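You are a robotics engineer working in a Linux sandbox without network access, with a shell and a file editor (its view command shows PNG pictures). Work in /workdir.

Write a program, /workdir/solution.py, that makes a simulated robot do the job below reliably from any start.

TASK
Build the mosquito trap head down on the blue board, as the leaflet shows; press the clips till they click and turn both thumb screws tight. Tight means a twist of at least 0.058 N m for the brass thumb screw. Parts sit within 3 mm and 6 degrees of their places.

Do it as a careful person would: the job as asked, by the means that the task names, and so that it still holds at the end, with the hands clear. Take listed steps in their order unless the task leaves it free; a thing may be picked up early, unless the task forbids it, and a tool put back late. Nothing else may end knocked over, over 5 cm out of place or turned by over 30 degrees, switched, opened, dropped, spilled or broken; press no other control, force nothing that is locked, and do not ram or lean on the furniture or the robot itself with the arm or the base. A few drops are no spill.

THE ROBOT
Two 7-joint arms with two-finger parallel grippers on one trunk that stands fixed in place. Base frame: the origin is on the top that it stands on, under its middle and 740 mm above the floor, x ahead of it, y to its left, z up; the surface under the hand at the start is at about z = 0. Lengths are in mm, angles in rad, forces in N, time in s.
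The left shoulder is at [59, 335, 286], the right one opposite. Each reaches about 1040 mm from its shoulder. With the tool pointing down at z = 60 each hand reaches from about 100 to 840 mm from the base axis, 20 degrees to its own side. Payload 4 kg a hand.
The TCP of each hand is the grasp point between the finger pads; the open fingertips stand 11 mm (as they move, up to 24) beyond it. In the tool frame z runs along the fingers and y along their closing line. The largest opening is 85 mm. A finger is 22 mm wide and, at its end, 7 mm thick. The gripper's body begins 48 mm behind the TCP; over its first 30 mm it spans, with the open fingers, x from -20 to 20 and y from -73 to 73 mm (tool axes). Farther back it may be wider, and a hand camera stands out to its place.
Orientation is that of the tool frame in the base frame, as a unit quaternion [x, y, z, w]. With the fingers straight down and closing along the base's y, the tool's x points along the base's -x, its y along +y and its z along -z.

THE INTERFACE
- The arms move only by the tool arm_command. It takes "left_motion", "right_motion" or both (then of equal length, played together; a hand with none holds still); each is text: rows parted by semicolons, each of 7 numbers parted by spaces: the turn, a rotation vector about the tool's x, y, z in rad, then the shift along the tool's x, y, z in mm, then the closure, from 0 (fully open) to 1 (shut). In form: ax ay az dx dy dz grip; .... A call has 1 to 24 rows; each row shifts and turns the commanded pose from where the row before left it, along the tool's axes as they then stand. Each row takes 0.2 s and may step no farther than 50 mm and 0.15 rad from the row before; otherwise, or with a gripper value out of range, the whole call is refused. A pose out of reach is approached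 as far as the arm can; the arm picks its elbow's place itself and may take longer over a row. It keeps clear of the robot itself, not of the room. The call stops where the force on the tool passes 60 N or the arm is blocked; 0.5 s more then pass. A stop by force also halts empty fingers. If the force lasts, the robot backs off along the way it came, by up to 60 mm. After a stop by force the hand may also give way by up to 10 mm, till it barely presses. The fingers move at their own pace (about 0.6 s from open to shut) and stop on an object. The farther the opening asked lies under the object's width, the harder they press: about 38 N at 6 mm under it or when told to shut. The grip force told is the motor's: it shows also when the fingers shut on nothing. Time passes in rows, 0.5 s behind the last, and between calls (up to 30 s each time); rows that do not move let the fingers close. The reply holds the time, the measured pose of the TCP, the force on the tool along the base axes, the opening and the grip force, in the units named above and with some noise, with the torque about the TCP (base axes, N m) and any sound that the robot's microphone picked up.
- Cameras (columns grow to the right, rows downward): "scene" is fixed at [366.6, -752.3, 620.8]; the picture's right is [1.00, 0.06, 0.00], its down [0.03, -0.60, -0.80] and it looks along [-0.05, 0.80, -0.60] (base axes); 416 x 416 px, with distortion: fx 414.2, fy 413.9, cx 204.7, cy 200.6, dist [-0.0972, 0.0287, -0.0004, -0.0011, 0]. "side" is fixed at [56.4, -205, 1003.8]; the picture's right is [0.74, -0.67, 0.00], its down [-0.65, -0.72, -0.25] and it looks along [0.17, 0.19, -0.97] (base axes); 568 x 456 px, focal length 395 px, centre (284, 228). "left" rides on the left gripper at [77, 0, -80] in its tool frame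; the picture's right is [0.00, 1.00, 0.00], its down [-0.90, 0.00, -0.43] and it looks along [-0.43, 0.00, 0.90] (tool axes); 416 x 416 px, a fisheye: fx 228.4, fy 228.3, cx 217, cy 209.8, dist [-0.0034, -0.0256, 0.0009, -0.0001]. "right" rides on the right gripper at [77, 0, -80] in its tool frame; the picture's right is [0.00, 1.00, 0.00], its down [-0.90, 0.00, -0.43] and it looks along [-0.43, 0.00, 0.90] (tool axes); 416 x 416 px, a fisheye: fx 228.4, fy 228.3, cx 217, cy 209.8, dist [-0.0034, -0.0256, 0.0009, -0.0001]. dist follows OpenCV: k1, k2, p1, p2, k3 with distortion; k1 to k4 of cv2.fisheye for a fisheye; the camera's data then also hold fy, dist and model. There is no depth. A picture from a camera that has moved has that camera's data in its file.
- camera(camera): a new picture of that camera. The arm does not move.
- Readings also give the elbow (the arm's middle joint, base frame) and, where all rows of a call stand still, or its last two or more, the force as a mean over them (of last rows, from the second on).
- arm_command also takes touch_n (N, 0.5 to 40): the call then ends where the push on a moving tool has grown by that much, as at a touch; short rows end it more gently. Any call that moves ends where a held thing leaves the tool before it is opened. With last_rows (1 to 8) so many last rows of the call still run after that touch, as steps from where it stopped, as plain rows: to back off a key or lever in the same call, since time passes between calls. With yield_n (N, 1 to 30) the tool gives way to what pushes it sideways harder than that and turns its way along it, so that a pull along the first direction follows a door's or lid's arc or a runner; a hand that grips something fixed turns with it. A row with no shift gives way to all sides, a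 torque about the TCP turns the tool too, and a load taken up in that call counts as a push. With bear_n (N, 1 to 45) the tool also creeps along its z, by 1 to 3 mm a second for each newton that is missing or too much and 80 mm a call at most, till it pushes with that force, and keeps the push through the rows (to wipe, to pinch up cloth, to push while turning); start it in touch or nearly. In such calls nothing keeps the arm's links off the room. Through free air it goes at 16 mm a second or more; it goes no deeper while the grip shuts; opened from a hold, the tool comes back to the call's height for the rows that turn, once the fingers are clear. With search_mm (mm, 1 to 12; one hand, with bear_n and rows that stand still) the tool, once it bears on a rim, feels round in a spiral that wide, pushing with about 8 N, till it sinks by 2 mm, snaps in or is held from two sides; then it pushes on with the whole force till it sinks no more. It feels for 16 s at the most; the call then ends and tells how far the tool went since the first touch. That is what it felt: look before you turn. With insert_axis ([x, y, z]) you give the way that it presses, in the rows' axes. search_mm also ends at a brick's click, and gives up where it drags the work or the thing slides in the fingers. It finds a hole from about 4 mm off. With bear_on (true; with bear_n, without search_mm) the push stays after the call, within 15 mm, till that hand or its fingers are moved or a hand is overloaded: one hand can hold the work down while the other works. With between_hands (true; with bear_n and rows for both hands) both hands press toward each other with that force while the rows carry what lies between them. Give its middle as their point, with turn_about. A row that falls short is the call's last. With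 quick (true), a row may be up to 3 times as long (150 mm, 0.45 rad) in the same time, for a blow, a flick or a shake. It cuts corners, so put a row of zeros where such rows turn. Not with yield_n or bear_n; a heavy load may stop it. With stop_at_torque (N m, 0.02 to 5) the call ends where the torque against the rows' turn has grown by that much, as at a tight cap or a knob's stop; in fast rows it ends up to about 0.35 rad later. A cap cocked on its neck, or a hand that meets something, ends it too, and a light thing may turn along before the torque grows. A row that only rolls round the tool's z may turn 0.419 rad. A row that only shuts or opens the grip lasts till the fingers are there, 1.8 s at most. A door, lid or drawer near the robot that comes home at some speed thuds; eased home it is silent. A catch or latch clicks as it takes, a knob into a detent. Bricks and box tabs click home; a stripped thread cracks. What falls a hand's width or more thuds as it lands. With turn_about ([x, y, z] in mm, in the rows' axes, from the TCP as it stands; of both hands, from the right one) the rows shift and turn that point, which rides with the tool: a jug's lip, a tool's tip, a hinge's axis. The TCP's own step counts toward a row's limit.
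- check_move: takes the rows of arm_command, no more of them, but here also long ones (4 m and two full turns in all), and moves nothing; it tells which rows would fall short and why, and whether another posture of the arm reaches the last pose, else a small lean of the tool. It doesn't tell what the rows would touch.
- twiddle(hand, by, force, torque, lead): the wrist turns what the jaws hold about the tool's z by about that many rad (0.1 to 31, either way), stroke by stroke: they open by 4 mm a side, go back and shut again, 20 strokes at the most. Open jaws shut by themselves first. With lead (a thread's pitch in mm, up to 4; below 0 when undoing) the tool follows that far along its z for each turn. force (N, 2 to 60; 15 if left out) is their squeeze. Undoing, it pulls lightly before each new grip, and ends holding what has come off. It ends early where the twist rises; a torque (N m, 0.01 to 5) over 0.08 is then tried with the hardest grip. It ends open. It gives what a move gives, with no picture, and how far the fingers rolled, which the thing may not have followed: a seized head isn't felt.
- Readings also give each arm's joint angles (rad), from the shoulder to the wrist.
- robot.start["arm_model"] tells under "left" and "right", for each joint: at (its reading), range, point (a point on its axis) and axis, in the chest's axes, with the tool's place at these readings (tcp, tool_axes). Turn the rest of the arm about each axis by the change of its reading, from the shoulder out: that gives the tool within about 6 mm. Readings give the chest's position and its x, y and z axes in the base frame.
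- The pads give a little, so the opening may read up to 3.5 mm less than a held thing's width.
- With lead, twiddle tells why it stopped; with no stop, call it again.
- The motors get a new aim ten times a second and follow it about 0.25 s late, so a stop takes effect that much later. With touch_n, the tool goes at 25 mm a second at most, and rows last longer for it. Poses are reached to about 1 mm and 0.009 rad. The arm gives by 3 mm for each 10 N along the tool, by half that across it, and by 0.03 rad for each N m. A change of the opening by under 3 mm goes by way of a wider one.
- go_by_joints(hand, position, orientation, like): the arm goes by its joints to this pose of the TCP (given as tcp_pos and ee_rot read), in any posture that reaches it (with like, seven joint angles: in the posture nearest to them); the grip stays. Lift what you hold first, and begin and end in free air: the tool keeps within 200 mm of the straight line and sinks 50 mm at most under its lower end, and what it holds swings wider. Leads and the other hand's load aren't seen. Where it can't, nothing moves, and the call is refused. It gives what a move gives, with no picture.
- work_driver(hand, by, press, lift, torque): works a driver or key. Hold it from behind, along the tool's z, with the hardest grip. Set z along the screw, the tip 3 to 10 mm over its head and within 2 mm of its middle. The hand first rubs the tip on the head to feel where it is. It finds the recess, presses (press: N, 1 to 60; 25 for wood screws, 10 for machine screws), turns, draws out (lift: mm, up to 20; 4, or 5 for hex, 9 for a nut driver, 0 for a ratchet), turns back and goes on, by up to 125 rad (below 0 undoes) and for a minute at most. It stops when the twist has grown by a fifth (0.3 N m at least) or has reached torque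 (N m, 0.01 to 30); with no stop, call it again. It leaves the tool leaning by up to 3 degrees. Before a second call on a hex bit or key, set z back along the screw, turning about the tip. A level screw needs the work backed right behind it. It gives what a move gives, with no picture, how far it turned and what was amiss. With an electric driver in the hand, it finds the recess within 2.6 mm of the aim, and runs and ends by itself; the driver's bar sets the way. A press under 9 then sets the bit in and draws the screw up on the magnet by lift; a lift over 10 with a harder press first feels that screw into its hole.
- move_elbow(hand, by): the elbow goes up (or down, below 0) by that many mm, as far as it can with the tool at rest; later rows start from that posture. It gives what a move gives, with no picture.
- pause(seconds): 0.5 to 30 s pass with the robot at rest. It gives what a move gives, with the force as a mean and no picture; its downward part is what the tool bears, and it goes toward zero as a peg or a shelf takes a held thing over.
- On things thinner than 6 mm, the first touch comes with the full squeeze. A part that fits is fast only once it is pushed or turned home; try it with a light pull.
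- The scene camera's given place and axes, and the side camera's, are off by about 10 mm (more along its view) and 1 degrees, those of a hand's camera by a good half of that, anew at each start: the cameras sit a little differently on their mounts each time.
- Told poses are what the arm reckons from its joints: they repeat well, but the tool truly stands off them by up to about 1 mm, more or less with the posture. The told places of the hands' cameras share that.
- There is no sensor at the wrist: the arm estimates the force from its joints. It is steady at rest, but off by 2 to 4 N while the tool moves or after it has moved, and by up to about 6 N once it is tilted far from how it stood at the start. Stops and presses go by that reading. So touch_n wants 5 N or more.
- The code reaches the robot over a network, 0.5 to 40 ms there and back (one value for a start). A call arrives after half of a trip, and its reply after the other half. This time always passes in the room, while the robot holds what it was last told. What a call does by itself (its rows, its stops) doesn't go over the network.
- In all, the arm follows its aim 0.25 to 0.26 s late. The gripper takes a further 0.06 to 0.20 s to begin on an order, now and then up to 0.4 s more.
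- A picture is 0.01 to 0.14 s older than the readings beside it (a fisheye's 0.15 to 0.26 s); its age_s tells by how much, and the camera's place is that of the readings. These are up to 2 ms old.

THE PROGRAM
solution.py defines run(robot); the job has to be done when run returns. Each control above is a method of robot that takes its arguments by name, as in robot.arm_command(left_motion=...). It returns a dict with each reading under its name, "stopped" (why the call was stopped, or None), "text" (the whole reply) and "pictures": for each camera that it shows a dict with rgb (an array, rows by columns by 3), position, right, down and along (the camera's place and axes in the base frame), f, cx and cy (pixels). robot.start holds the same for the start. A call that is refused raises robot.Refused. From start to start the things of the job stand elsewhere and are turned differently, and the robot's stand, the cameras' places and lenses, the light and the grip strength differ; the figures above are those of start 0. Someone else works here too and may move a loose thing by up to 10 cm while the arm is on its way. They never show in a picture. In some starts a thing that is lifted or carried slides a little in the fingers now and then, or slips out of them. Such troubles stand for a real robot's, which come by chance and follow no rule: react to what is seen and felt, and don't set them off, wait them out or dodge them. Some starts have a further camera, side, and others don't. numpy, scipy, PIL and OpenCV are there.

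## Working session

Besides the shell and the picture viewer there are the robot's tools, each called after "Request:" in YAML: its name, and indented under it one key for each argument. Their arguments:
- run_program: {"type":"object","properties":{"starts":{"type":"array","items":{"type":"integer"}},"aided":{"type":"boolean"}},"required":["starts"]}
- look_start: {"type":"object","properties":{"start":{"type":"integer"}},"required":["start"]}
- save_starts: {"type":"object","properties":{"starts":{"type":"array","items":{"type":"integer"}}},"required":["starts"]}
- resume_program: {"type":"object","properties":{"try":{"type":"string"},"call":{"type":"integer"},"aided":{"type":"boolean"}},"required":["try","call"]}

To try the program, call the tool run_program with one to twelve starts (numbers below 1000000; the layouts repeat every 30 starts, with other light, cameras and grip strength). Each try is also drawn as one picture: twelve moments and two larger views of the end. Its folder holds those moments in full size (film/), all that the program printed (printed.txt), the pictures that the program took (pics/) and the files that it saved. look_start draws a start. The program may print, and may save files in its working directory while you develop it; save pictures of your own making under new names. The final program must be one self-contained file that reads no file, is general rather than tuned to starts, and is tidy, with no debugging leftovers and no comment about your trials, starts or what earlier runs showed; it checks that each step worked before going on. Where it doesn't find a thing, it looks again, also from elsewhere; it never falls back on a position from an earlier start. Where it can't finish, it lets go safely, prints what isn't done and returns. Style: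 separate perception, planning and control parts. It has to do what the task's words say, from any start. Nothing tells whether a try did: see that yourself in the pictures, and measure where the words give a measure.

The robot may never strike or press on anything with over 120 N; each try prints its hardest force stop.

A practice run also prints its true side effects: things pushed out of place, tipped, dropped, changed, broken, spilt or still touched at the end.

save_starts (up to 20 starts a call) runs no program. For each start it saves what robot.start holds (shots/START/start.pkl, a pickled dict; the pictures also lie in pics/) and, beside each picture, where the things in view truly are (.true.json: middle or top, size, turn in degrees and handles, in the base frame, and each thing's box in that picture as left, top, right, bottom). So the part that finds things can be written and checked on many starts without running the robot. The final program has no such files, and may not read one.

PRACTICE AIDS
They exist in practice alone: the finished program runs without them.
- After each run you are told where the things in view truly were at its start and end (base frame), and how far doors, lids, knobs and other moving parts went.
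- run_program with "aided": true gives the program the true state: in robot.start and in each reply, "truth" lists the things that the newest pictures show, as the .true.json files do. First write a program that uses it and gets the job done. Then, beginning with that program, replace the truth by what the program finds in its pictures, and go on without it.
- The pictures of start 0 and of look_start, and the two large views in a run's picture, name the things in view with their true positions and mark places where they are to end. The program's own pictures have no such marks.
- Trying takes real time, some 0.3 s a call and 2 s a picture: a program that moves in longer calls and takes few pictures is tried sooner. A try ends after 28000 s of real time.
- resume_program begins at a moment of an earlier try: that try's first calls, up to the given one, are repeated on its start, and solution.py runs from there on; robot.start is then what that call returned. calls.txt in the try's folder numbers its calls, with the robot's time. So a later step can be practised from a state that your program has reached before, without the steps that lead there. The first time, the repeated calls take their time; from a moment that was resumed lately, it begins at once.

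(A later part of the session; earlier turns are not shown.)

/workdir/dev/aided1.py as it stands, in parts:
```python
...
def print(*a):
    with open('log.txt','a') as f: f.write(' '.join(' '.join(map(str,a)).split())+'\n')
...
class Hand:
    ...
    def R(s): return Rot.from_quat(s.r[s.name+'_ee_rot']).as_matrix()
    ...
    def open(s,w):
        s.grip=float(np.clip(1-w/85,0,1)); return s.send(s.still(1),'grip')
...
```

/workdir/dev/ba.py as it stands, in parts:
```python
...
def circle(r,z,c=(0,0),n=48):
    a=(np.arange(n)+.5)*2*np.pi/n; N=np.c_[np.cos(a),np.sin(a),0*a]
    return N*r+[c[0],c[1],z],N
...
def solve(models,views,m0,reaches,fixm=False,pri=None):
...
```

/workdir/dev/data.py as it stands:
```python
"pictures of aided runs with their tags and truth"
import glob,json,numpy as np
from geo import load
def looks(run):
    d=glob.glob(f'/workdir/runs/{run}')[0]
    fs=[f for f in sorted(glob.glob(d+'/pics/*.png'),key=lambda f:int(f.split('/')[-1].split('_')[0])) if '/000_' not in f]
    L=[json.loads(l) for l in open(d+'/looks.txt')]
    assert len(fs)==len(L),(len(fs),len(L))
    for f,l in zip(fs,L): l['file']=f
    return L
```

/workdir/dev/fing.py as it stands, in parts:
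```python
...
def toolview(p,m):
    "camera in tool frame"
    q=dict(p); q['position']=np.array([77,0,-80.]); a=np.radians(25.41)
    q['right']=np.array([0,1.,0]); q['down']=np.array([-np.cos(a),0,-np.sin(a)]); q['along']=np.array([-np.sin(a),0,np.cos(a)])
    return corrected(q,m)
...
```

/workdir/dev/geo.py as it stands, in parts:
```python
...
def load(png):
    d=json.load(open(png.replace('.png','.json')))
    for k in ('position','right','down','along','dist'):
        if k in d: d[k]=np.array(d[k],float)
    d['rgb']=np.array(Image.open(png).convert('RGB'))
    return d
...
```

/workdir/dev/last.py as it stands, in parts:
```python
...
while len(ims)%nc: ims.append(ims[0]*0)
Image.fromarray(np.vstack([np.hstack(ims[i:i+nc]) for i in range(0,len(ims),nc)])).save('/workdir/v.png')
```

```bash
mkdir -p /workdir/src; cd /workdir/src; cat > a_geometry.py <<'E'
"""Builds the mosquito trap head down on the blue board.

The file has four parts: the models of the trap and the gripper, perception (finding and
measuring the models in the hand cameras' pictures), planning (grasps and routes) and control
(the arms and the steps of the job). Lengths are in mm; poses are 4 x 4 matrices.
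"""
from dataclasses import dataclass, field, replace

import cv2
import numpy as np
from scipy.ndimage import gaussian_filter1d
from scipy.spatial.transform import Rotation


# ======================================================================================
# Geometry
# ======================================================================================

def pose(x=0.0, y=0.0, z=0.0, yaw=0.0, pitch=0.0, roll=0.0):
    """A pose from a place and turns (degrees) about z, then y, then x."""
    matrix = np.eye(4)
    matrix[:3, :3] = Rotation.from_euler("ZYX", [yaw, pitch, roll], degrees=True).as_matrix()
    matrix[:3, 3] = x, y, z
    return matrix


def nudge(step):
    """The pose of a small step: a shift and a rotation vector in degrees."""
    matrix = np.eye(4)
    matrix[:3, :3] = Rotation.from_rotvec(np.radians(step[3:])).as_matrix()
    matrix[:3, 3] = step[:3]
    return matrix


def apply(matrix, points):
    return np.asarray(points, float) @ matrix[:3, :3].T + matrix[:3, 3]


def unit(vectors):
    return vectors / (np.linalg.norm(vectors, axis=-1, keepdims=True) + 1e-9)


def yaw_of(matrix):
    return np.degrees(np.arctan2(matrix[1, 0], matrix[0, 0]))


def tilt_of(matrix):
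    return np.degrees(np.arccos(np.clip(matrix[2, 2], -1, 1)))


def wrap(angle, period=360):
    return (angle + period / 2) % period - period / 2


inverse = np.linalg.inv


@dataclass(frozen=True)
class Solid:
    """An upright prism on a rounded rectangle, which may be hollow or narrow upward."""
    section: tuple          # half length, half width, corner radius
    heights: tuple
    paint: str = ""
    at: tuple = (0.0, 0.0)
    bore: tuple = None      # the section of a hole right through it
    taper: float = 0.0
    domed: bool = False
    edges: str = "top bottom side"      # those that show in pictures

    def inset(self, share):
        return self.taper * (1 - np.sqrt(1 - np.clip(share, 0, 1) ** 2) if self.domed else share)


def round_(radius):
    return radius, radius, radius


def outside(section, points):
    """Signed distance of points in the plane from a rounded rectangle."""
    over = np.abs(points) - np.subtract(section[:2], section[2])
    return (np.linalg.norm(np.maximum(over, 0), axis=-1) + np.minimum(over.max(-1), 0)
            - section[2])


def contour(section, spacing, turn=30):
    """Points round a rounded rectangle and their outward normals."""
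    hx, hy, radius = section
    points, normals = [], []
    count = max(round(90 / turn), round(radius * np.pi / 2 / spacing))
    for k, (depth, width) in enumerate([(hx, hy), (hy, hx)] * 2):
        out = np.array([np.cos(k * np.pi / 2), np.sin(k * np.pi / 2)])
        along = np.array([-out[1], out[0]])
        flat = round(2 * (width - radius) / spacing)
        for share in (np.arange(flat) + 0.5) / max(flat, 1) * 2 - 1:
            points.append(out * depth + along * share * (width - radius))
            normals.append(out)
        for angle in (np.arange(count) + 0.5) / count * np.pi / 2:
            normal = out * np.cos(angle) + along * np.sin(angle)
            points.append(out * (depth - radius) + along * (width - radius) + normal * radius)
            normals.append(normal)
    return np.array(points), np.array(normals)


def lifted(points, z):
    return np.column_stack([points, np.full(len(points), z)])


class Shape:
    """A rigid thing made of solids, sampled along its rims and over its faces."""

    def __init__(self, *solids, spacing=4.0):
        self.solids = solids
        rims, sides, spots, self.paints = [], [], [], []
        for solid in solids:
            rims += self._rims(solid, spacing)
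            sides += self._sides(solid, spacing)
            if solid.paint:
                spots.append(self._spots(solid, spacing))
                self.paints += [solid.paint] * len(spots[-1])
        self.rims = np.vstack(rims + [np.zeros((0, 6))])
        self.sides = np.vstack(sides + [np.zeros((0, 6))])
        self.spots = np.vstack(spots + [np.zeros((0, 3))])
        self.paints = np.array(self.paints)

    @staticmethod
    def _rims(solid, spacing):
        rims = []
        for share, name in enumerate(("bottom", "top")):
            for section, inset in ((solid.section, solid.inset(share)), (solid.bore, 0)):
                if section and name in solid.edges:
                    points, normals = contour(section, spacing, 30 if section[2] > 1 else 360)
                    points = lifted(points - normals * inset + solid.at, solid.heights[share])
                    rims.append(np.hstack([points, lifted(normals[:, ::-1] * [-1, 1], 0)]))
        return rims

    @staticmethod
    def _sides(solid, spacing):
        if "side" not in solid.edges:
            return []
        low, high = solid.heights
        points, normals = contour(solid.section, 1000, 8)
        count = max(1, round((high - low) / spacing * (2 if solid.domed else 1.5)))
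        sides = []
        for share in (np.arange(count) + 0.5) / count:
            slope = (solid.inset(share + 0.005) - solid.inset(share - 0.005)) / 0.01 / (high - low)
            ring = lifted(points - normals * solid.inset(share) + solid.at, low + share * (high - low))
            sides.append(np.hstack([ring, unit(lifted(normals, slope))]))
        return sides

    @staticmethod
    def _spots(solid, spacing):
        low, high = solid.heights
        points, normals = contour(solid.section, 3 * spacing, 45)
        spots = [lifted(points - normals * solid.inset(0.5), (low + high) / 2)] if high - low > 5 else []
        for share in (0, 1):
            for scale in (0.45, 0.8):
                face = (points - normals * solid.inset(share)) * scale
                if solid.bore:
                    face = face[outside(solid.bore, face) > 2]
                spots.append(lifted(face, solid.heights[share]))
        return np.vstack(spots) + (*solid.at, 0)

    def hides(self, points, eye):
        """Which of the points the shape hides from the eye (all in the shape's frame)."""
        hidden = np.zeros(len(points), bool)
        rays = eye - points + 1e-9
        for solid in self.solids:
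            low, high = solid.heights
            middle = np.array([*solid.at, (low + high) / 2])
            half = np.array([*solid.section[:2], (high - low) / 2]) - 0.15
            ends = (middle - half - points) / rays, (middle + half - points) / rays
            enter = np.maximum(np.minimum(*ends).max(1), 0)
            leave = np.maximum(*ends).min(1)
            met = np.flatnonzero((enter < leave) & ~hidden)
            if not len(met):
                continue
            shares = np.linspace(enter[met], leave[met], 7, axis=1)[..., None]
            path = points[met, None] + shares * rays[met, None] - middle
            depth = outside(solid.section, path[..., :2]) + solid.inset(path[..., 2] / (high - low) + 0.5)
            hit = depth.min(1) < -0.3
            if solid.bore:
                hit &= outside(solid.bore, path[:, [0, -1], :2]).max(1) > 0.3
            hidden[met] = hit
        return hidden

    def edges(self, eye):
        """Points on the rims and on the outline seen from the eye, with their tangents."""
        sight = unit(eye - self.sides[:, :3])
        grazed = np.abs((sight * self.sides[:, 3:]).sum(1)) < 0.06
        tangents = unit(np.cross(self.sides[grazed, 3:], sight[grazed]))
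        return (np.vstack([self.rims[:, :3], self.sides[grazed, :3]]),
                np.vstack([self.rims[:, 3:], tangents]))


E
sed -i 's/count = max(round(90 \/ turn), round(radius \* np.pi \/ 2 \/ spacing))/count = max(round(90 \/ turn), round(radius * np.pi \/ 2 \/ spacing))/' a_geometry.py
cd ../dev; python - <<'E'
from data import *
from scipy.spatial.transform import Rotation as Rot
import json
np.set_printoptions(precision=2,suppress=True,linewidth=200)
o=[]
for l in looks('022_start1'):
    d=json.load(open(l['file'].replace('.png','.json'))); R=Rot.from_quat(l['q']).as_matrix()
    o.append([*(R.T@(np.array(d['position'])-l['p'])),*(R.T@d['along'])*100])
o=np.array(o); print(o.mean(0),o.std(0))
E
python - <<'E'
from PIL import Image
import glob
fs=['p_head.png','p_cover.png']
im=[Image.open('/workdir/'+f) for f in fs]
print([i.size for i in im])
E
```

```text
[ 77.5    0.3  -79.78 -43.09   0.02  90.24] [0.65 0.35 0.27 0.06 0.08 0.03]
[(1620, 1080), (1620, 1080)]
```

View /workdir/p_cover.png

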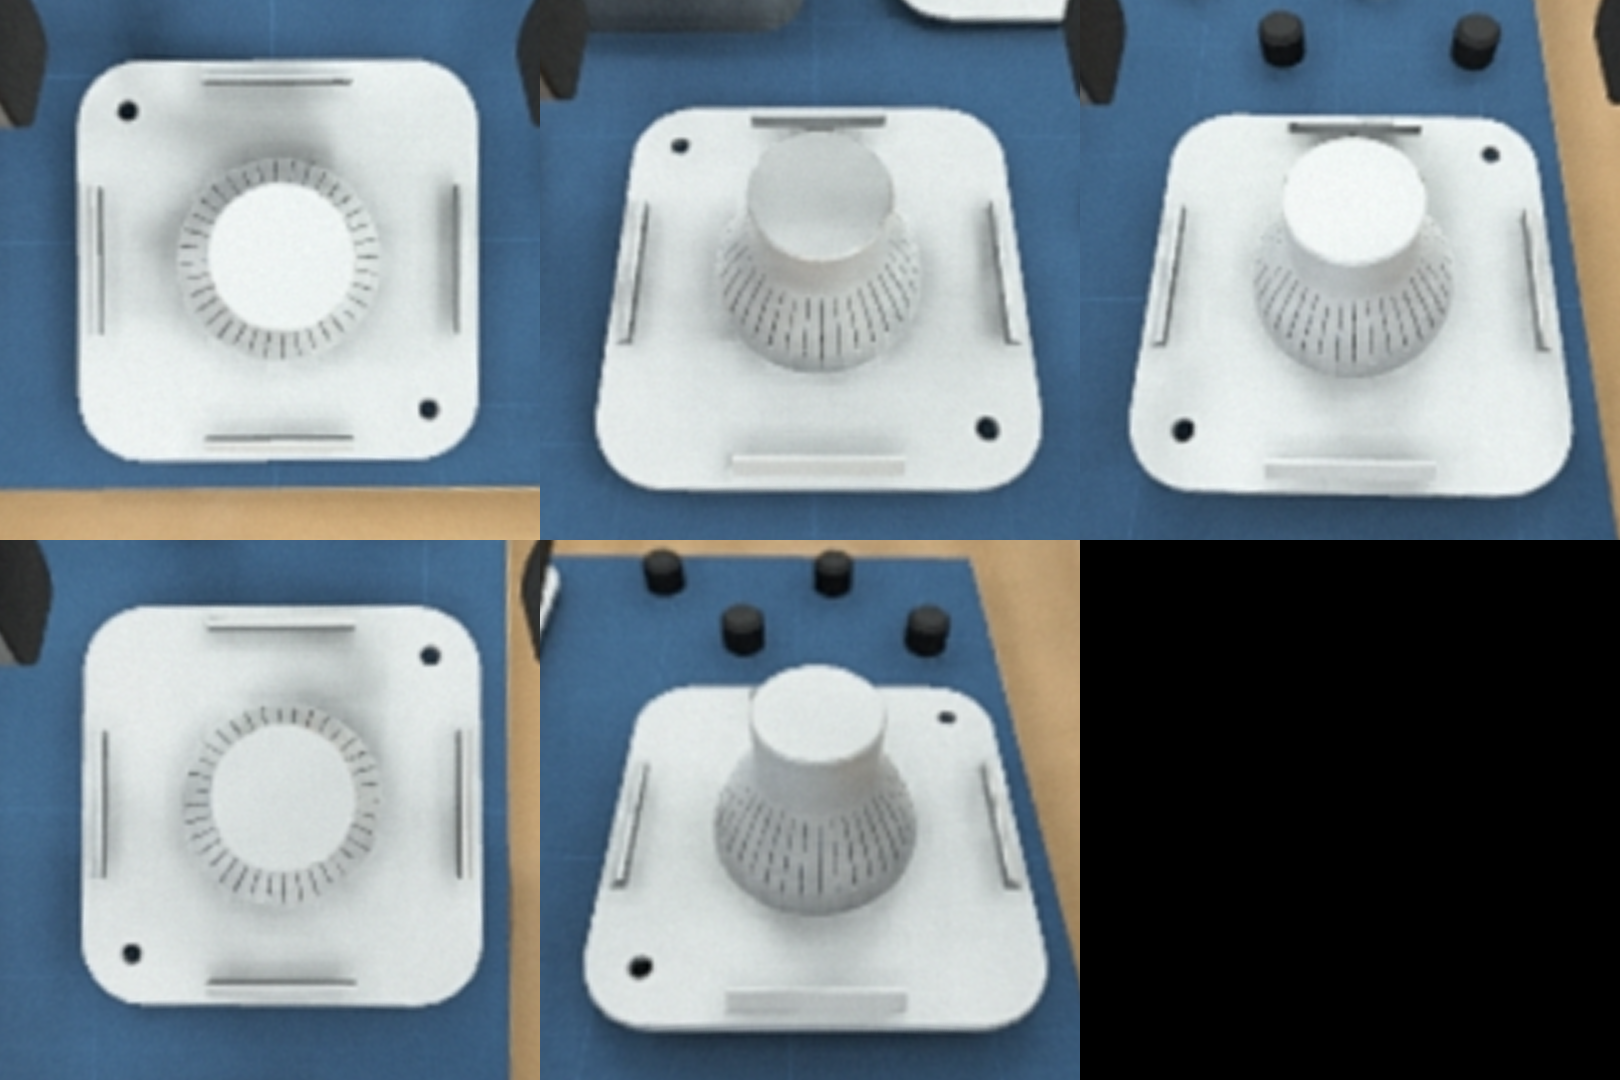

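```bash
cd /workdir/dev; python - <<'E'
from data import *
from scipy.spatial.transform import Rotation as Rot
import json
np.set_printoptions(precision=2,suppress=True,linewidth=200)
a=np.radians(25.41)
M=np.array([[0,1.,0],[-np.cos(a),0,-np.sin(a)],[-np.sin(a),0,np.cos(a)]])
rows={}
for s in (1,2,3):
  for i,l in enumerate(looks(f'022_start{s}')[:65]):
    d=json.load(open(l['file'].replace('.png','.json'))); R=Rot.from_quat(l['q']).as_matrix()
    C=np.array([d['right'],d['down'],d['along']]); Rt=C.T@M
    rows.setdefault((i,l['tag']),[]).append(np.r_[np.array(d['position'])-Rt@[77,0,-80]-l['p'],np.degrees(Rot.from_matrix(Rt@R.T).as_rotvec())][:3])
for k,v in list(rows.items())[:65:2]: print(k,*v)
E
```

```text
(0, 'pre cell') [-0.69 -0.25 -0.06] [-0.66  0.48 -0.01] [ 0.58  0.32 -0.09]
(2, 'hover cell') [-0.82 -0.5  -0.3 ] [-0.77  0.7  -0.18] [0.7  0.31 0.01]
(4, 'pre disc') [-1.2   0.14 -0.19] [-0.62  0.43 -0.33] [1.09 0.01 0.07]
(6, 'hover disc') [-1.21 -0.39 -0.31] [-0.42  0.45 -0.02] [ 0.87 -0.01  0.07]
(8, 'pre dome') [-0.67 -0.37 -0.18] [-0.68  0.69 -0.02] [ 0.54  0.23 -0.07]
(10, 'hover dome') [-0.84 -0.4  -0.2 ] [-0.92  0.24  0.33] [ 0.59  0.44 -0.06]
(12, 'pre post') [-1.13  0.25 -0.23] [-0.35  0.63 -0.02] [ 0.95  0.03 -0.2 ]
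(14, 'hover post') [-1.2  -0.26 -0.08] [-0.5   0.39 -0.04] [ 0.82  0.13 -0.03]
(16, 'pre post') [-1.4  -0.05 -0.23] [-0.28  0.54 -0.21] [ 1.    0.23 -0.18]
(18, 'hover post') [-1.33 -0.05 -0.2 ] [-0.68  0.44 -0.12] [ 1.   -0.16  0.12]
(20, 'pre housing') [-1.41 -0.26 -0.21] [-0.61  0.48  0.17] [ 0.94 -0.09 -0.15]
(22, 'hover housing') [-1.5  -0.03 -0.2 ] [-0.47  0.48 -0.19] [ 0.44  0.19 -0.27]
(24, 'pre fan') [-0.83 -0.29 -0.23] [-0.47  0.68 -0.07] [ 0.94 -0.31 -0.26]
(26, 'hover fan') [-1.29  0.03 -0.41] [-0.22  0.63 -0.01] [0.71 0.14 0.01]
(28, 'stack') [0.11 0.65 0.09] [ 0.38  0.68 -0.13] [ 0.32 -0.71  0.12]
(30, 'lifted cover') [-0.04  0.39 -0.06] [0.51 0.4  0.21] [ 0.01 -0.38  0.22]
(32, 'placed cover') [ 0.34  0.66 -0.27] [ 0.41  0.34 -0.1 ] [ 0.12 -0.3   0.12]
(34, 'lifted screw') [-0.06  0.32  0.13] [0.2  0.35 0.1 ] [ 0.01 -0.35 -0.08]
(36, 'placed screw') [0.07 0.32 0.26] [0.47 0.34 0.17] [ 0.04 -0.13  0.25]
(38, 'lifted screw') [0.15 0.38 0.14] [0.42 0.29 0.22] [-0.11 -0.2  -0.11]
(40, 'placed screw') [0.08 0.45 0.2 ] [ 0.25  0.45 -0.05] [ 0.26 -0.32  0.15]
(42, 'lifted cage') [0.15 0.38 0.13] [0.07 0.17 0.07] [ 0.43 -0.24  0.24]
(44, 'placed cage') [0.15 0.54 0.04] [ 0.47  0.45 -0.03] [-0.09 -0.23  0.21]
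(46, 'lifted plate') [0.08 0.18 0.18] [0.49 0.46 0.19] [ 0.05  0.02 -0.15]
(48, 'placed plate') [0.32 0.1  0.12] [ 0.24  0.34 -0.06] [ 0.08 -0.53  0.08]
(50, 'lifted foot') [0.23 0.42 0.04] [0.36 0.32 0.04] [-0.    0.01  0.06]
(52, 'placed foot') [0.15 0.25 0.04] [0.4  0.41 0.02] [ 0.02 -0.32 -0.09]
(54, 'lifted foot') [ 0.4   0.47 -0.21] [ 0.27 -0.06  0.25] [ 0.22 -0.1  -0.07]
(56, 'placed foot') [0.33 0.26 0.31] [0.38 0.47 0.18] [ 0.17 -0.14  0.16]
(58, 'lifted foot') [0.1  0.24 0.14] [ 0.33  0.44 -0.12] [0.06 0.02 0.22]
(60, 'placed foot') [0.46 0.32 0.15] [ 0.28  0.24 -0.11] [ 0.38 -0.41  0.37]
(62, 'lifted foot') [ 0.22  0.65 -0.08] [0.31 0.39 0.02] [ 0.19 -0.58  0.09]
(64, 'placed foot') [0.21 0.42 0.12] [0.49 0.43 0.28] [-0.08 -0.27 -0.38]
```

```bash
cd /workdir/src; cat > b_models.py <<'E'
# ======================================================================================
# The trap's parts and the gripper
# ======================================================================================

SQUARE = (55, 55, 18)
SQUARE_BORE = (52.5, 52.5, 15.5)
SCREW_HOLES = ((-41, -41), (41, 41))
STUDS = ((-37, -37), (-37, 37), (37, -37), (37, 37))
SOCKETS = ((0, -46), (0, 46))

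HEAD = Shape(
    Solid(SQUARE, (0, 4), "white", edges="bottom"),
    Solid(SQUARE, (4, 24), "white", bore=round_(31.6), edges="side"),
    Solid(round_(36.8), (23, 24), bore=round_(31.6), edges="top"),
    Solid(SQUARE, (24, 28.9), "white", bore=round_(36.8), edges="top side"),
    *[Solid((27, 4, 1), (28.9, 40), at=at, edges="top side") for at in SOCKETS])
CELL = Shape(
    Solid(round_(9), (-17, 10.5), "blue"),
    Solid(round_(9), (10.5, 17), "red"), spacing=2.5)
DISC = Shape(
    Solid(round_(36), (0, 1.6), "green", bore=round_(20), edges="top"),
    Solid(round_(20), (1.6, 7), edges="top side"),
    Solid(round_(11), (7, 20.2), edges="top"))
DOME = Shape(
    Solid(round_(22), (0, 4), "purple", edges="bottom side"),
    Solid(round_(22), (4, 26), "purple", taper=22, domed=True, edges="side"), spacing=2.5)
POST = Shape(Solid((30, 7, 3), (0, 36), "white", bore=(27.5, 4.5, 1)), spacing=3)
HOUSING = Shape(
    Solid(SQUARE, (8, 12.2), "white", edges="bottom"),
    Solid(SQUARE, (12.2, 38), "white", bore=SQUARE_BORE, edges="top side"),
    Solid(round_(24), (12, 12.2), edges="top"),
    *[Solid(round_(6), (12.2, 37), at=at, bore=round_(2.5), edges="top") for at in SCREW_HOLES],
    *[Solid((27, 4, 1), (0, 8), at=at, edges="") for at in SOCKETS])
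FAN = Shape(
    Solid((25, 25, 3), (0, 15), "black"),
    Solid(round_(9), (14, 15), edges="top"), spacing=3)
COVER = Shape(
    Solid((52, 52, 15), (0, 10), edges=""),
    Solid(SQUARE, (10, 12.3), "white"),
    Solid(round_(26), (12.3, 40), taper=11, edges="bottom side"),
    Solid(round_(15), (40, 56), "white", edges="top side"),
    *[Solid(round_(2.5), (12, 12.3), at=at, edges="top") for at in SCREW_HOLES])
SCREW = Shape(
    Solid(round_(2), (0, 10), edges="side"),
    Solid(round_(5), (10, 13), "brass"),
    Solid(round_(3.5), (13, 21.5), edges="side"),
    Solid(round_(7), (21.5, 34), "brass"), spacing=2)
CAGE = Shape(Solid(SQUARE, (0, 58), "grey", bore=SQUARE_BORE))
PLATE = Shape(
    Solid((52, 52, 15), (0, 5), edges=""),
    Solid(SQUARE, (5, 8), "white"),
    Solid(round_(18), (8, 19), "white"),
    *[Solid(round_(2.3), (8, 14), at=at, edges="top side") for at in STUDS])
FOOT = Shape(Solid(round_(8), (0, 13), "black"), spacing=2)

CAMERA_IN_TOOL = pose(77, 0, -80, pitch=-25.41) @ pose(yaw=90)


def fingertip(opening):
    """How far the fingertips stand beyond the TCP."""
    return np.sqrt(57.15 ** 2 - (opening / 2 - 4.9) ** 2) - 32.7


def gripper(opening):
    """The gripper in the tool frame: the pads' edges show, the rest only hides things."""
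    tip, gap = fingertip(opening), opening / 2
    solids = [Solid((20, 75, 0), (-100, -48), edges="")]
    for side in (-1, 1):
        solids += [Solid((11, 3.5, 0), (tip - 37.5, tip), at=(0, side * (gap + 3.5))),
                   Solid((12, 7, 0), (tip - 37.5, tip - 10), at=(0, side * (gap + 10)), edges=""),
                   Solid((20, 30, 0), (-60, tip - 38), at=(0, side * (gap / 2 + 33)), edges="")]
    return Shape(*solids, spacing=2)


E
cat > c_perception.py <<'E'
# ======================================================================================
# Perception
# ======================================================================================

def sample(image, pixels):
    """Values of an image at pixels (any array of column, row pairs)."""
    flat = pixels.reshape(-1, pixels.shape[-2], 2).astype(np.float32)
    values = cv2.remap(image, flat, None, cv2.INTER_LINEAR)
    return values.reshape(*pixels.shape[:-1], *image.shape[2:])


class View:
    """A hand camera's picture, with the place of the camera and of the gripper in it."""

    def __init__(self, picture, tcp, opening, mount):
        self.picture, self.opening = picture, opening
        self.tool = np.eye(4)
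        axes = np.column_stack([picture["right"], picture["down"], picture["along"]])
        self.tool[:3, :3] = Rotation.from_matrix(axes).as_matrix() @ CAMERA_IN_TOOL[:3, :3].T
        self.tool[:3, 3] = tcp
        self.camera = self.tool @ mount
        self.obstacles = [(gripper(opening), self.tool)]
        fine = cv2.resize(picture["rgb"].astype(np.float32), None, fx=2, fy=2,
                          interpolation=cv2.INTER_CUBIC)
        fine = cv2.GaussianBlur(fine, (0, 0), 1.0)
        dx, dy = (cv2.Sobel(fine, cv2.CV_32F, k, 1 - k) / 4 for k in (1, 0))
        self.gradients = np.dstack([(dx * dx - dy * dy).mean(2), (2 * dx * dy).mean(2)])

    def project(self, points):
        p = self.picture
        x, y, z = np.moveaxis(apply(inverse(self.camera), points), -1, 0)
        radius = np.hypot(x, y) + 1e-9
        angle = np.minimum(np.arctan2(radius, z), 1.4)
        scale = angle * np.polyval([*p["dist"][::-1], 1], angle ** 2) / radius
        return np.stack([p["cx"] + p["f"] * x * scale, p["cy"] + p["fy"] * y * scale], -1)

    def sees(self, points, *things):
        """Which points are in the picture and hidden neither by the gripper nor by the things."""
        pixels = self.project(points)
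        seen = ((pixels > 4) & (pixels < np.array(self.picture["rgb"].shape[1::-1]) - 5)).all(1)
        for shape, where in (*things, *self.obstacles):
            back = inverse(where)
            seen[seen] = ~shape.hides(apply(back, points[seen]), apply(back, self.camera[:3, 3]))
        return seen

    def edges(self, shape, where):
        """The visible edge points of a shape, their pixels and their normals in the picture."""
        points, tangents = shape.edges(apply(inverse(where), self.camera[:3, 3]))
        points, tangents = apply(where, points), tangents @ where[:3, :3].T
        seen = self.sees(points, (shape, where))
        points, pixels = points[seen], self.project(points[seen])
        along = unit(self.project(points + 0.1 * tangents[seen]) - pixels)
        return points, pixels, along[:, ::-1] * [1, -1]

    def crossings(self, pixels, normals, reach):
        """The edges met along each normal: their offsets in pixels and their strengths (0 to 1)."""
        offsets = np.arange(-reach, reach + 0.1, 0.5)
        field_ = sample(self.gradients, 2 * (pixels[:, None] + offsets[:, None] * normals[:, None]) + 0.5)
        nx, ny = normals.T[..., None]
        slope = np.sqrt(np.maximum(field_[..., 0] * (nx * nx - ny * ny) + field_[..., 1] * 2 * nx * ny, 0))
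        before, here, after = slope[:, :-2], slope[:, 1:-1], slope[:, 2:]
        peak = (here > before) & (here >= after)
        shift = np.where(peak, 0.25 * (before - after) / np.minimum(before - 2 * here + after, -1e-6), 0)
        return offsets[1:-1] + shift, peak * here ** 2 / (here ** 2 + EDGE_SLOPE ** 2)


EDGE_SLOPE = 7.0        # grey levels per pixel at which an edge counts half
TRIALS = np.random.default_rng(0).standard_normal((1500, 6))


def align(sightings, spread):
    """The small step that lays models on the edges in pictures.

    Each sighting is a view, a shape, the shape's pose and the frame in which the step is made.
    The spread is the step's expected size along and about that frame's axes. Returns the step,
    the share of the model's edges that the pictures confirm, and the number of edge points.
    """
    spread = np.asarray(spread, float)
    step = np.zeros(6)
    for stage in range(3):
        rates, offsets, strengths = [], [], []
        measured = []
        for view, shape, where, frame in sightings:
            moved = frame @ nudge(step) @ inverse(frame)
            points, pixels, normals = view.edges(shape, moved @ where)
            local = apply(inverse(moved @ frame), points)
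            rates.append(np.column_stack([
                ((view.project(apply(frame @ nudge(step + small), local)) - pixels) * normals).sum(1)
                for small in 0.05 * np.eye(6)]) / 0.05 * spread)
            measured.append((view, pixels, normals))
        rates = np.vstack(rates)
        if len(rates) < 8:
            return step, 0.0, len(rates)
        scatter = np.percentile(np.linalg.norm(rates, axis=1), 80)
        reach = int(np.clip(3 * scatter, 5, 30)) if stage == 0 else 5
        found = [view.crossings(pixels, normals, reach) for view, pixels, normals in measured if len(pixels)]
        offsets, strengths = (np.vstack(each) for each in zip(*found))
        start = step / spread
        change = _scan(rates, strengths, scatter, start, 1.0 if stage == 0 else min(1, 1 / scatter)) \
            if stage < 2 else np.zeros(6)
        change, weights = _polish(rates, offsets, strengths, start, change)
        step = step + change * spread
    return step, weights.mean(), len(weights)


def _scan(rates, strengths, scatter, start, width):
    """Tries many steps, in ever narrower swarms, and returns the one that meets most edges."""
    keep = np.unique(np.linspace(0, len(rates) - 1, 250).astype(int))
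    rates, strengths = rates[keep].astype(np.float32), strengths[keep]
    best, rows = np.zeros(6), np.arange(len(keep))
    while True:
        blur = max(0.7, 0.3 * width * scatter)
        table = gaussian_filter1d(strengths, 2 * blur, axis=1, mode="constant") * 5 * blur
        table = np.pad(np.minimum(table, 1), ((0, 0), (1, 1)))
        trials = np.vstack([best, best + 1.2 * width * TRIALS])
        columns = 2 * trials.astype(np.float32) @ rates.T + table.shape[1] / 2
        score = table[rows, np.clip(columns.astype(int), 0, table.shape[1] - 1)].mean(1)
        best = trials[np.argmax(score - 0.004 * ((start + trials) ** 2).sum(1))]
        if width * scatter < 2.5:
            return best
        width *= 0.45


def _polish(rates, offsets, strengths, start, change):
    """Least squares on the edges nearest to the model's, with ever less tolerance."""
    rows = np.arange(len(rates))
    for tolerance in (1.5, 1.2, 1.0, 0.8, 0.8, 0.8):
        weights = strengths * np.exp(-0.5 * ((offsets - (rates @ change)[:, None]) / tolerance) ** 2)
        nearest = weights.argmax(1)
        weights = weights[rows, nearest]
        trust = rates.T * weights / max(1.0, len(rates) / 100)
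        change = np.linalg.solve(trust @ rates + np.eye(6), trust @ offsets[rows, nearest] - start)
    return change, weights


E
cd ../dev; cat > lib.py <<'E'
import glob,os,json
_src=''.join(open(f).read() for f in sorted(glob.glob('/workdir/src/[a-z]_*.py')))
open('/workdir/dev/_all.py','w').write(_src)
from _all import *
from data import looks
from geo import load
from PIL import Image
np.set_printoptions(precision=2,suppress=True,linewidth=200)
def view_of(l,mount=CAMERA_IN_TOOL): return View(load(l['file']),l['p'],l['w'],mount)
def crop(view,items,at=None,half=None,n=450,gamma=1):
    "zoomed picture with the model's visible edge points; items: (shape,pose)"
    E=[view.edges(s,T) for s,T in items]; uv=np.vstack([e[1] for e in E])
    c=(uv.min(0)+uv.max(0))/2 if at is None else np.array(at,float); half=half or (uv.max(0)-uv.min(0)).max()/2+8
    K=n/2/half; M=np.array([[K,0,n/2-K*c[0]],[0,K,n/2-K*c[1]]])
    im=cv2.warpAffine((255*(view.picture['rgb']/255.)**gamma).astype(np.uint8),M,(n,n),flags=cv2.INTER_CUBIC)
    for k,e in enumerate(E):
        for u in e[1]: cv2.circle(im,tuple(np.round(M@[*u,1]).astype(int).tolist()),1,[(255,0,0),(0,255,0),(255,255,0)][k%3],-1)
    return im
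def show(ims,nc=4,out='/workdir/v.png'):
    ims=list(ims)
    while len(ims)%nc: ims.append(ims[0]*0)
    Image.fromarray(np.vstack([np.hstack(ims[i:i+nc]) for i in range(0,len(ims),nc)])).save(out)
SH=dict(head=HEAD,cell=CELL,disc=DISC,dome=DOME,post=POST,housing=HOUSING,fan=FAN,cover=COVER,screw=SCREW,cage=CAGE,plate=PLATE,foot=FOOT)
HOME=dict(head=[pose(300,-78,12)],cell=[pose(248,152,21,roll=90)],disc=[pose(330,169,12)],dome=[pose(470,42,12)],post=[pose(265,232,12),pose(265,277,12)],housing=[pose(445,212,12)],fan=[pose(360,312,12)],cover=[pose(280,-238,14)],
  screw=[pose(475,-68,14),pose(475,-18,14)],cage=[pose(435,-178,12)],plate=[pose(435,-321,12)],foot=[pose(x,y,12) for x,y in ((238,-333),(272,-369),(306,-333),(340,-369))])
def home_of(l):
    n=l['tag'].split()[-1]; return n,min(HOME[n],key=lambda T:np.linalg.norm(T[:2,3]-l['p'][:2]))
E
cat > m1.py <<'E'
from lib import *
import time,pickle
print(CAMERA_IN_TOOL)
M={}
for s in range(1,9):
    L=looks(f'022_start{s}')
    for h in ('left','right'):
        S=[]
        for l in L:
            if l['cam']==h and l['tag'].startswith('pre'):
                n,T=home_of(l)
                if s==4 and n=='dome': continue
                v=view_of(l); S.append((v,SH[n],T,v.camera))
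        t=time.time(); d,q,n=align(S,[4,4,7,.5,.5,.5]); print(s,h,d,round(q,2),n,round(time.time()-t,2))
        M[s,h]=CAMERA_IN_TOOL@inverse(nudge(d))
pickle.dump(M,open('mounts.pkl','wb'))
E
python m1.py
```

```text
[[  0.    -0.9   -0.43  77.  ]
 [  1.     0.     0.     0.  ]
 [  0.    -0.43   0.9  -80.  ]
 [  0.     0.     0.     1.  ]]
1 left [-0.9  -2.82  3.25  0.32 -0.17 -0.09] 0.53 1542 0.05
1 right [-5.38 -2.77 -5.08 -0.11 -0.09  0.28] 0.66 1429 0.05
2 left [-2.65 -2.64 -1.01 -0.09  0.05  0.12] 0.62 1579 0.05
2 right [  0.08  -3.74 -11.51   0.51   0.05   0.02] 0.7 1408 0.05
3 left [-3.81 -3.18 -2.56  0.4   0.1  -0.51] 0.6 1556 0.05
3 right [-2.58 -0.87 -4.36  0.01  0.27 -0.01] 0.65 1356 0.05
4 left [-3.62 -1.45  3.97 -0.11  0.02 -0.23] 0.7 1467 0.04
4 right [ 3.95 -0.34 13.5   0.09 -0.24  0.1 ] 0.67 1419 0.05
5 left [-1.01  3.6   3.58 -0.02 -0.2   0.01] 0.67 1386 0.05
5 right [0.67 4.88 4.41 0.32 0.25 0.52] 0.68 1337 0.05
6 left [ 2.08  5.48 -2.85 -0.02  0.28  0.04] 0.66 1378 0.05
6 right [-0.14  2.92 -2.14 -0.29  0.05 -0.19] 0.7 1310 0.05
7 left [-6.77 -3.82 -9.12  0.28 -0.43  0.21] 0.64 1572 0.05
7 right [-1.02 -1.29 -1.13 -0.06  0.02 -0.4 ] 0.69 1377 0.05
8 left [ 2.16  9.42 -3.58 -0.34  0.07  0.31] 0.67 1336 0.05
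8 right [ 1.55  5.01 10.08 -0.39  0.06  0.56] 0.6 1347 0.05
```

```bash
cd /workdir/dev; cat > o1.py <<'E'
from lib import *
import pickle,sys
M=pickle.load(open('mounts.pkl','rb')); s=int(sys.argv[1])
ims=[];seen=set()
for l in looks(f'022_start{s}'):
    if l['tag'].startswith('pre') and l['tag'] not in seen:
        seen.add(l['tag']); n,T=home_of(l); v=view_of(l,M[s,l['cam']])
        d,q,k=align([(v,SH[n],T,pose(*T[:3,3]))],[2,2,.3,.3,.3,2]); print(n,d,round(q,2),k)
        ims.append(crop(v,[(SH[n],T)],gamma=.6 if n in('fan','foot') else 1))
    if l['tag']=='placed cell':
        v=view_of(l,M[s,l['cam']]); T=HOME['head'][0];d,q,k=align([(v,HEAD,T,T)],[2,2,.3,.3,.3,2]); print('head',d,round(q,2),k); ims.append(crop(v,[(HEAD,T@nudge(d))]))
show(ims)
E
python o1.py 6
```

```text
cell [ 0.6  -0.48 -0.11  0.06  0.    0.33] 0.57 106
head [-0.42 -0.14 -0.08 -0.    0.08 -0.04] 0.68 403
disc [ 0.24  0.01 -0.18  0.07  0.01 -0.  ] 0.49 128
dome [ 0.18 -0.43  0.08 -0.01  0.    0.05] 0.36 85
post [ 0.16  0.12 -0.01  0.03  0.1   0.21] 0.73 311
housing [-0.04  0.16  0.19  0.01  0.15  0.05] 0.87 329
fan [-0.07 -0.02 -0.18  0.01 -0.   -0.07] 0.61 145
cover [ 0.13  0.02  0.04 -0.12 -0.19 -0.01] 0.7 240
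screw [-0.07 -0.29 -0.04 -0.01  0.   -0.  ] 0.57 80
cage [-0.14  0.01  0.13 -0.05  0.08  0.01] 0.77 328
plate [ 0.14 -0.17 -0.02 -0.01 -0.06 -0.03] 0.7 250
foot [-0.16 -0.07 -0.06 -0.02 -0.06  0.  ] 0.76 96
```

View /workdir/v.png

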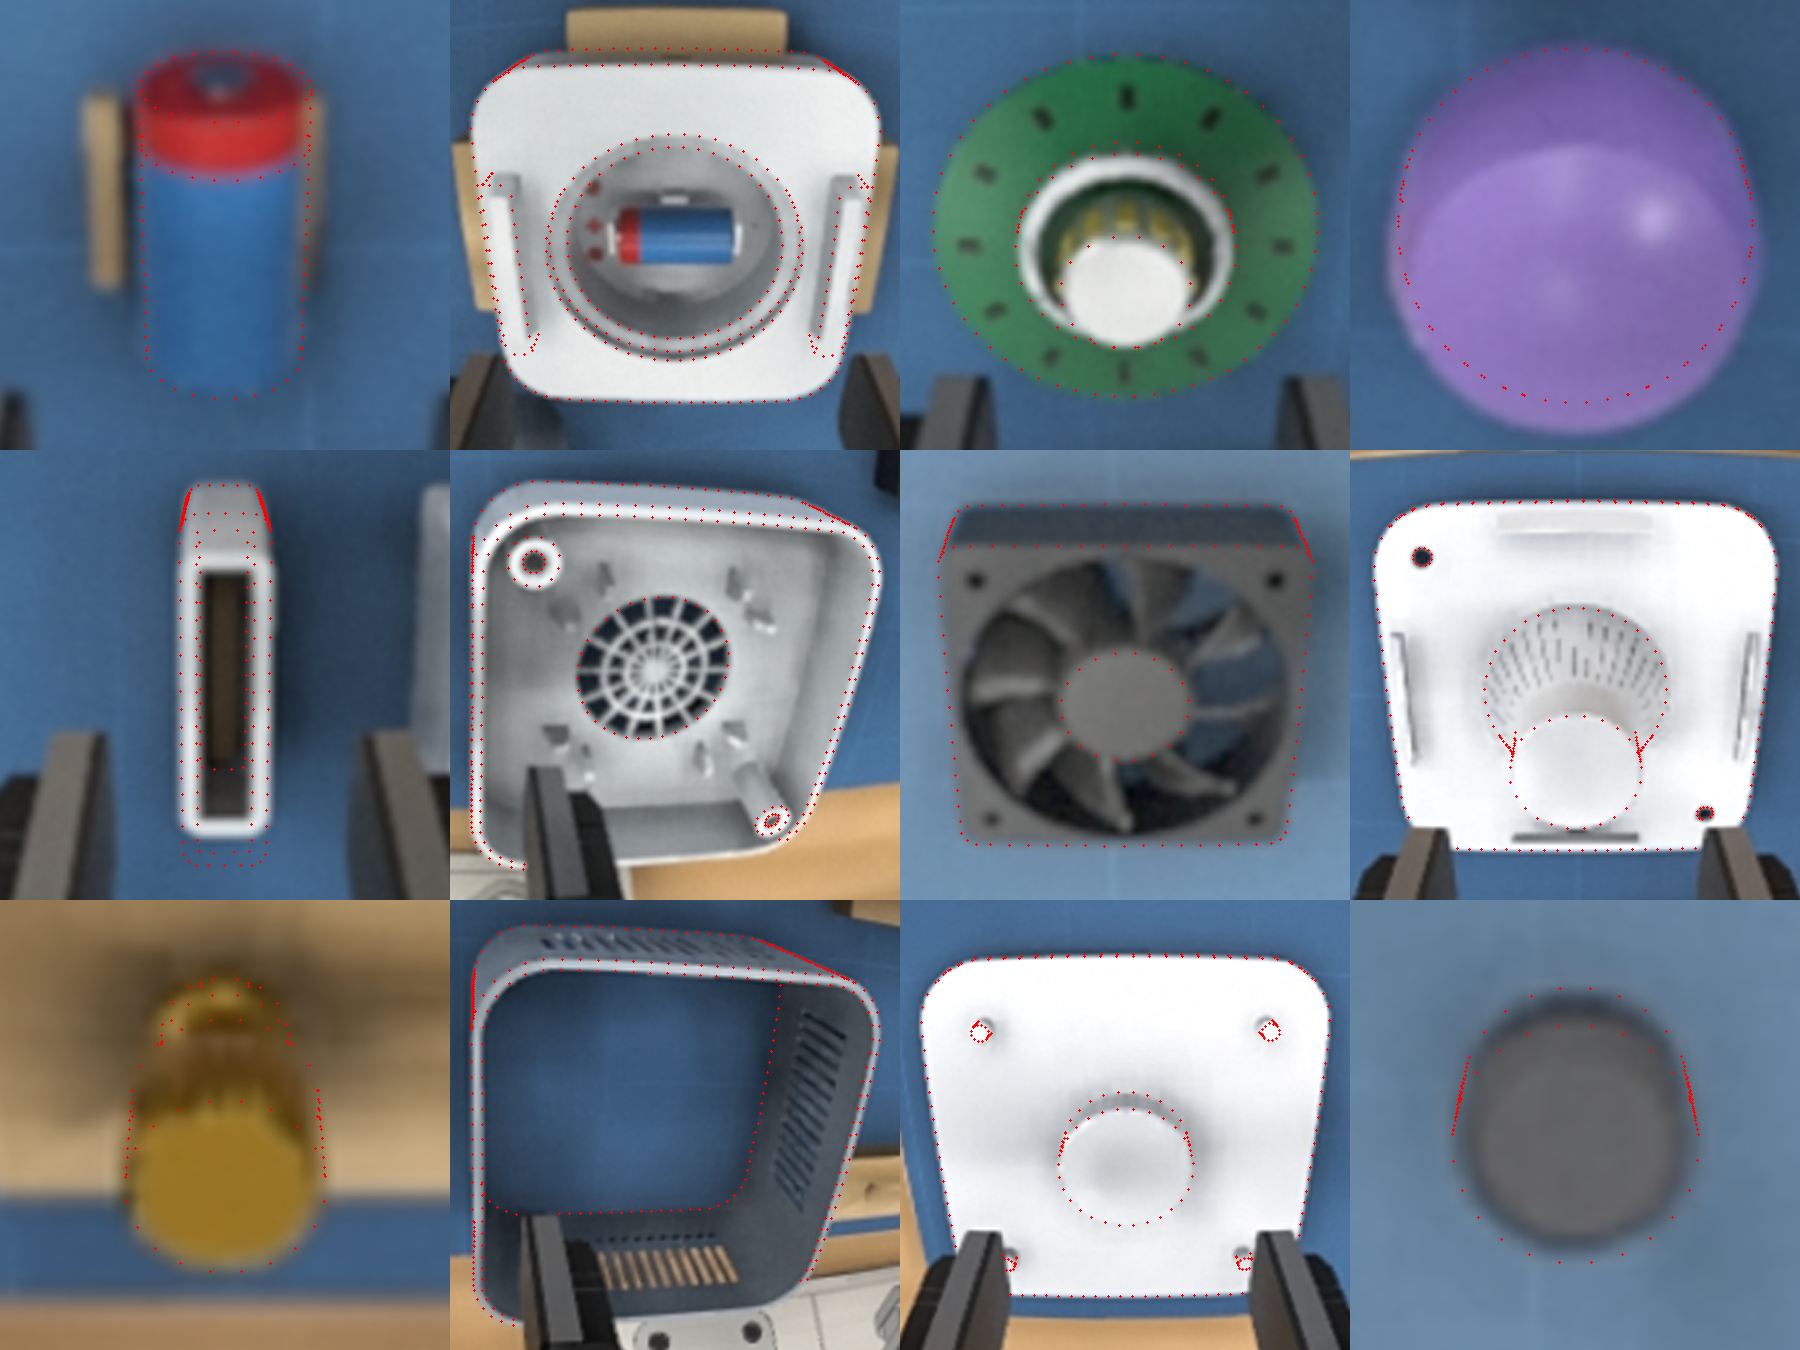

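```bash
cd /workdir; python - <<'E'
from PIL import Image
ims=[Image.open(f'p_{n}.png').crop((0,0,1620,540)).resize((1350,450)) for n in ('posts','dome','screws','disc')]
o=Image.new('RGB',(1350,1800))
for i,m in enumerate(ims): o.paste(m,(0,450*i))
o.save('v.png')
E
```

```text
(no output)
```

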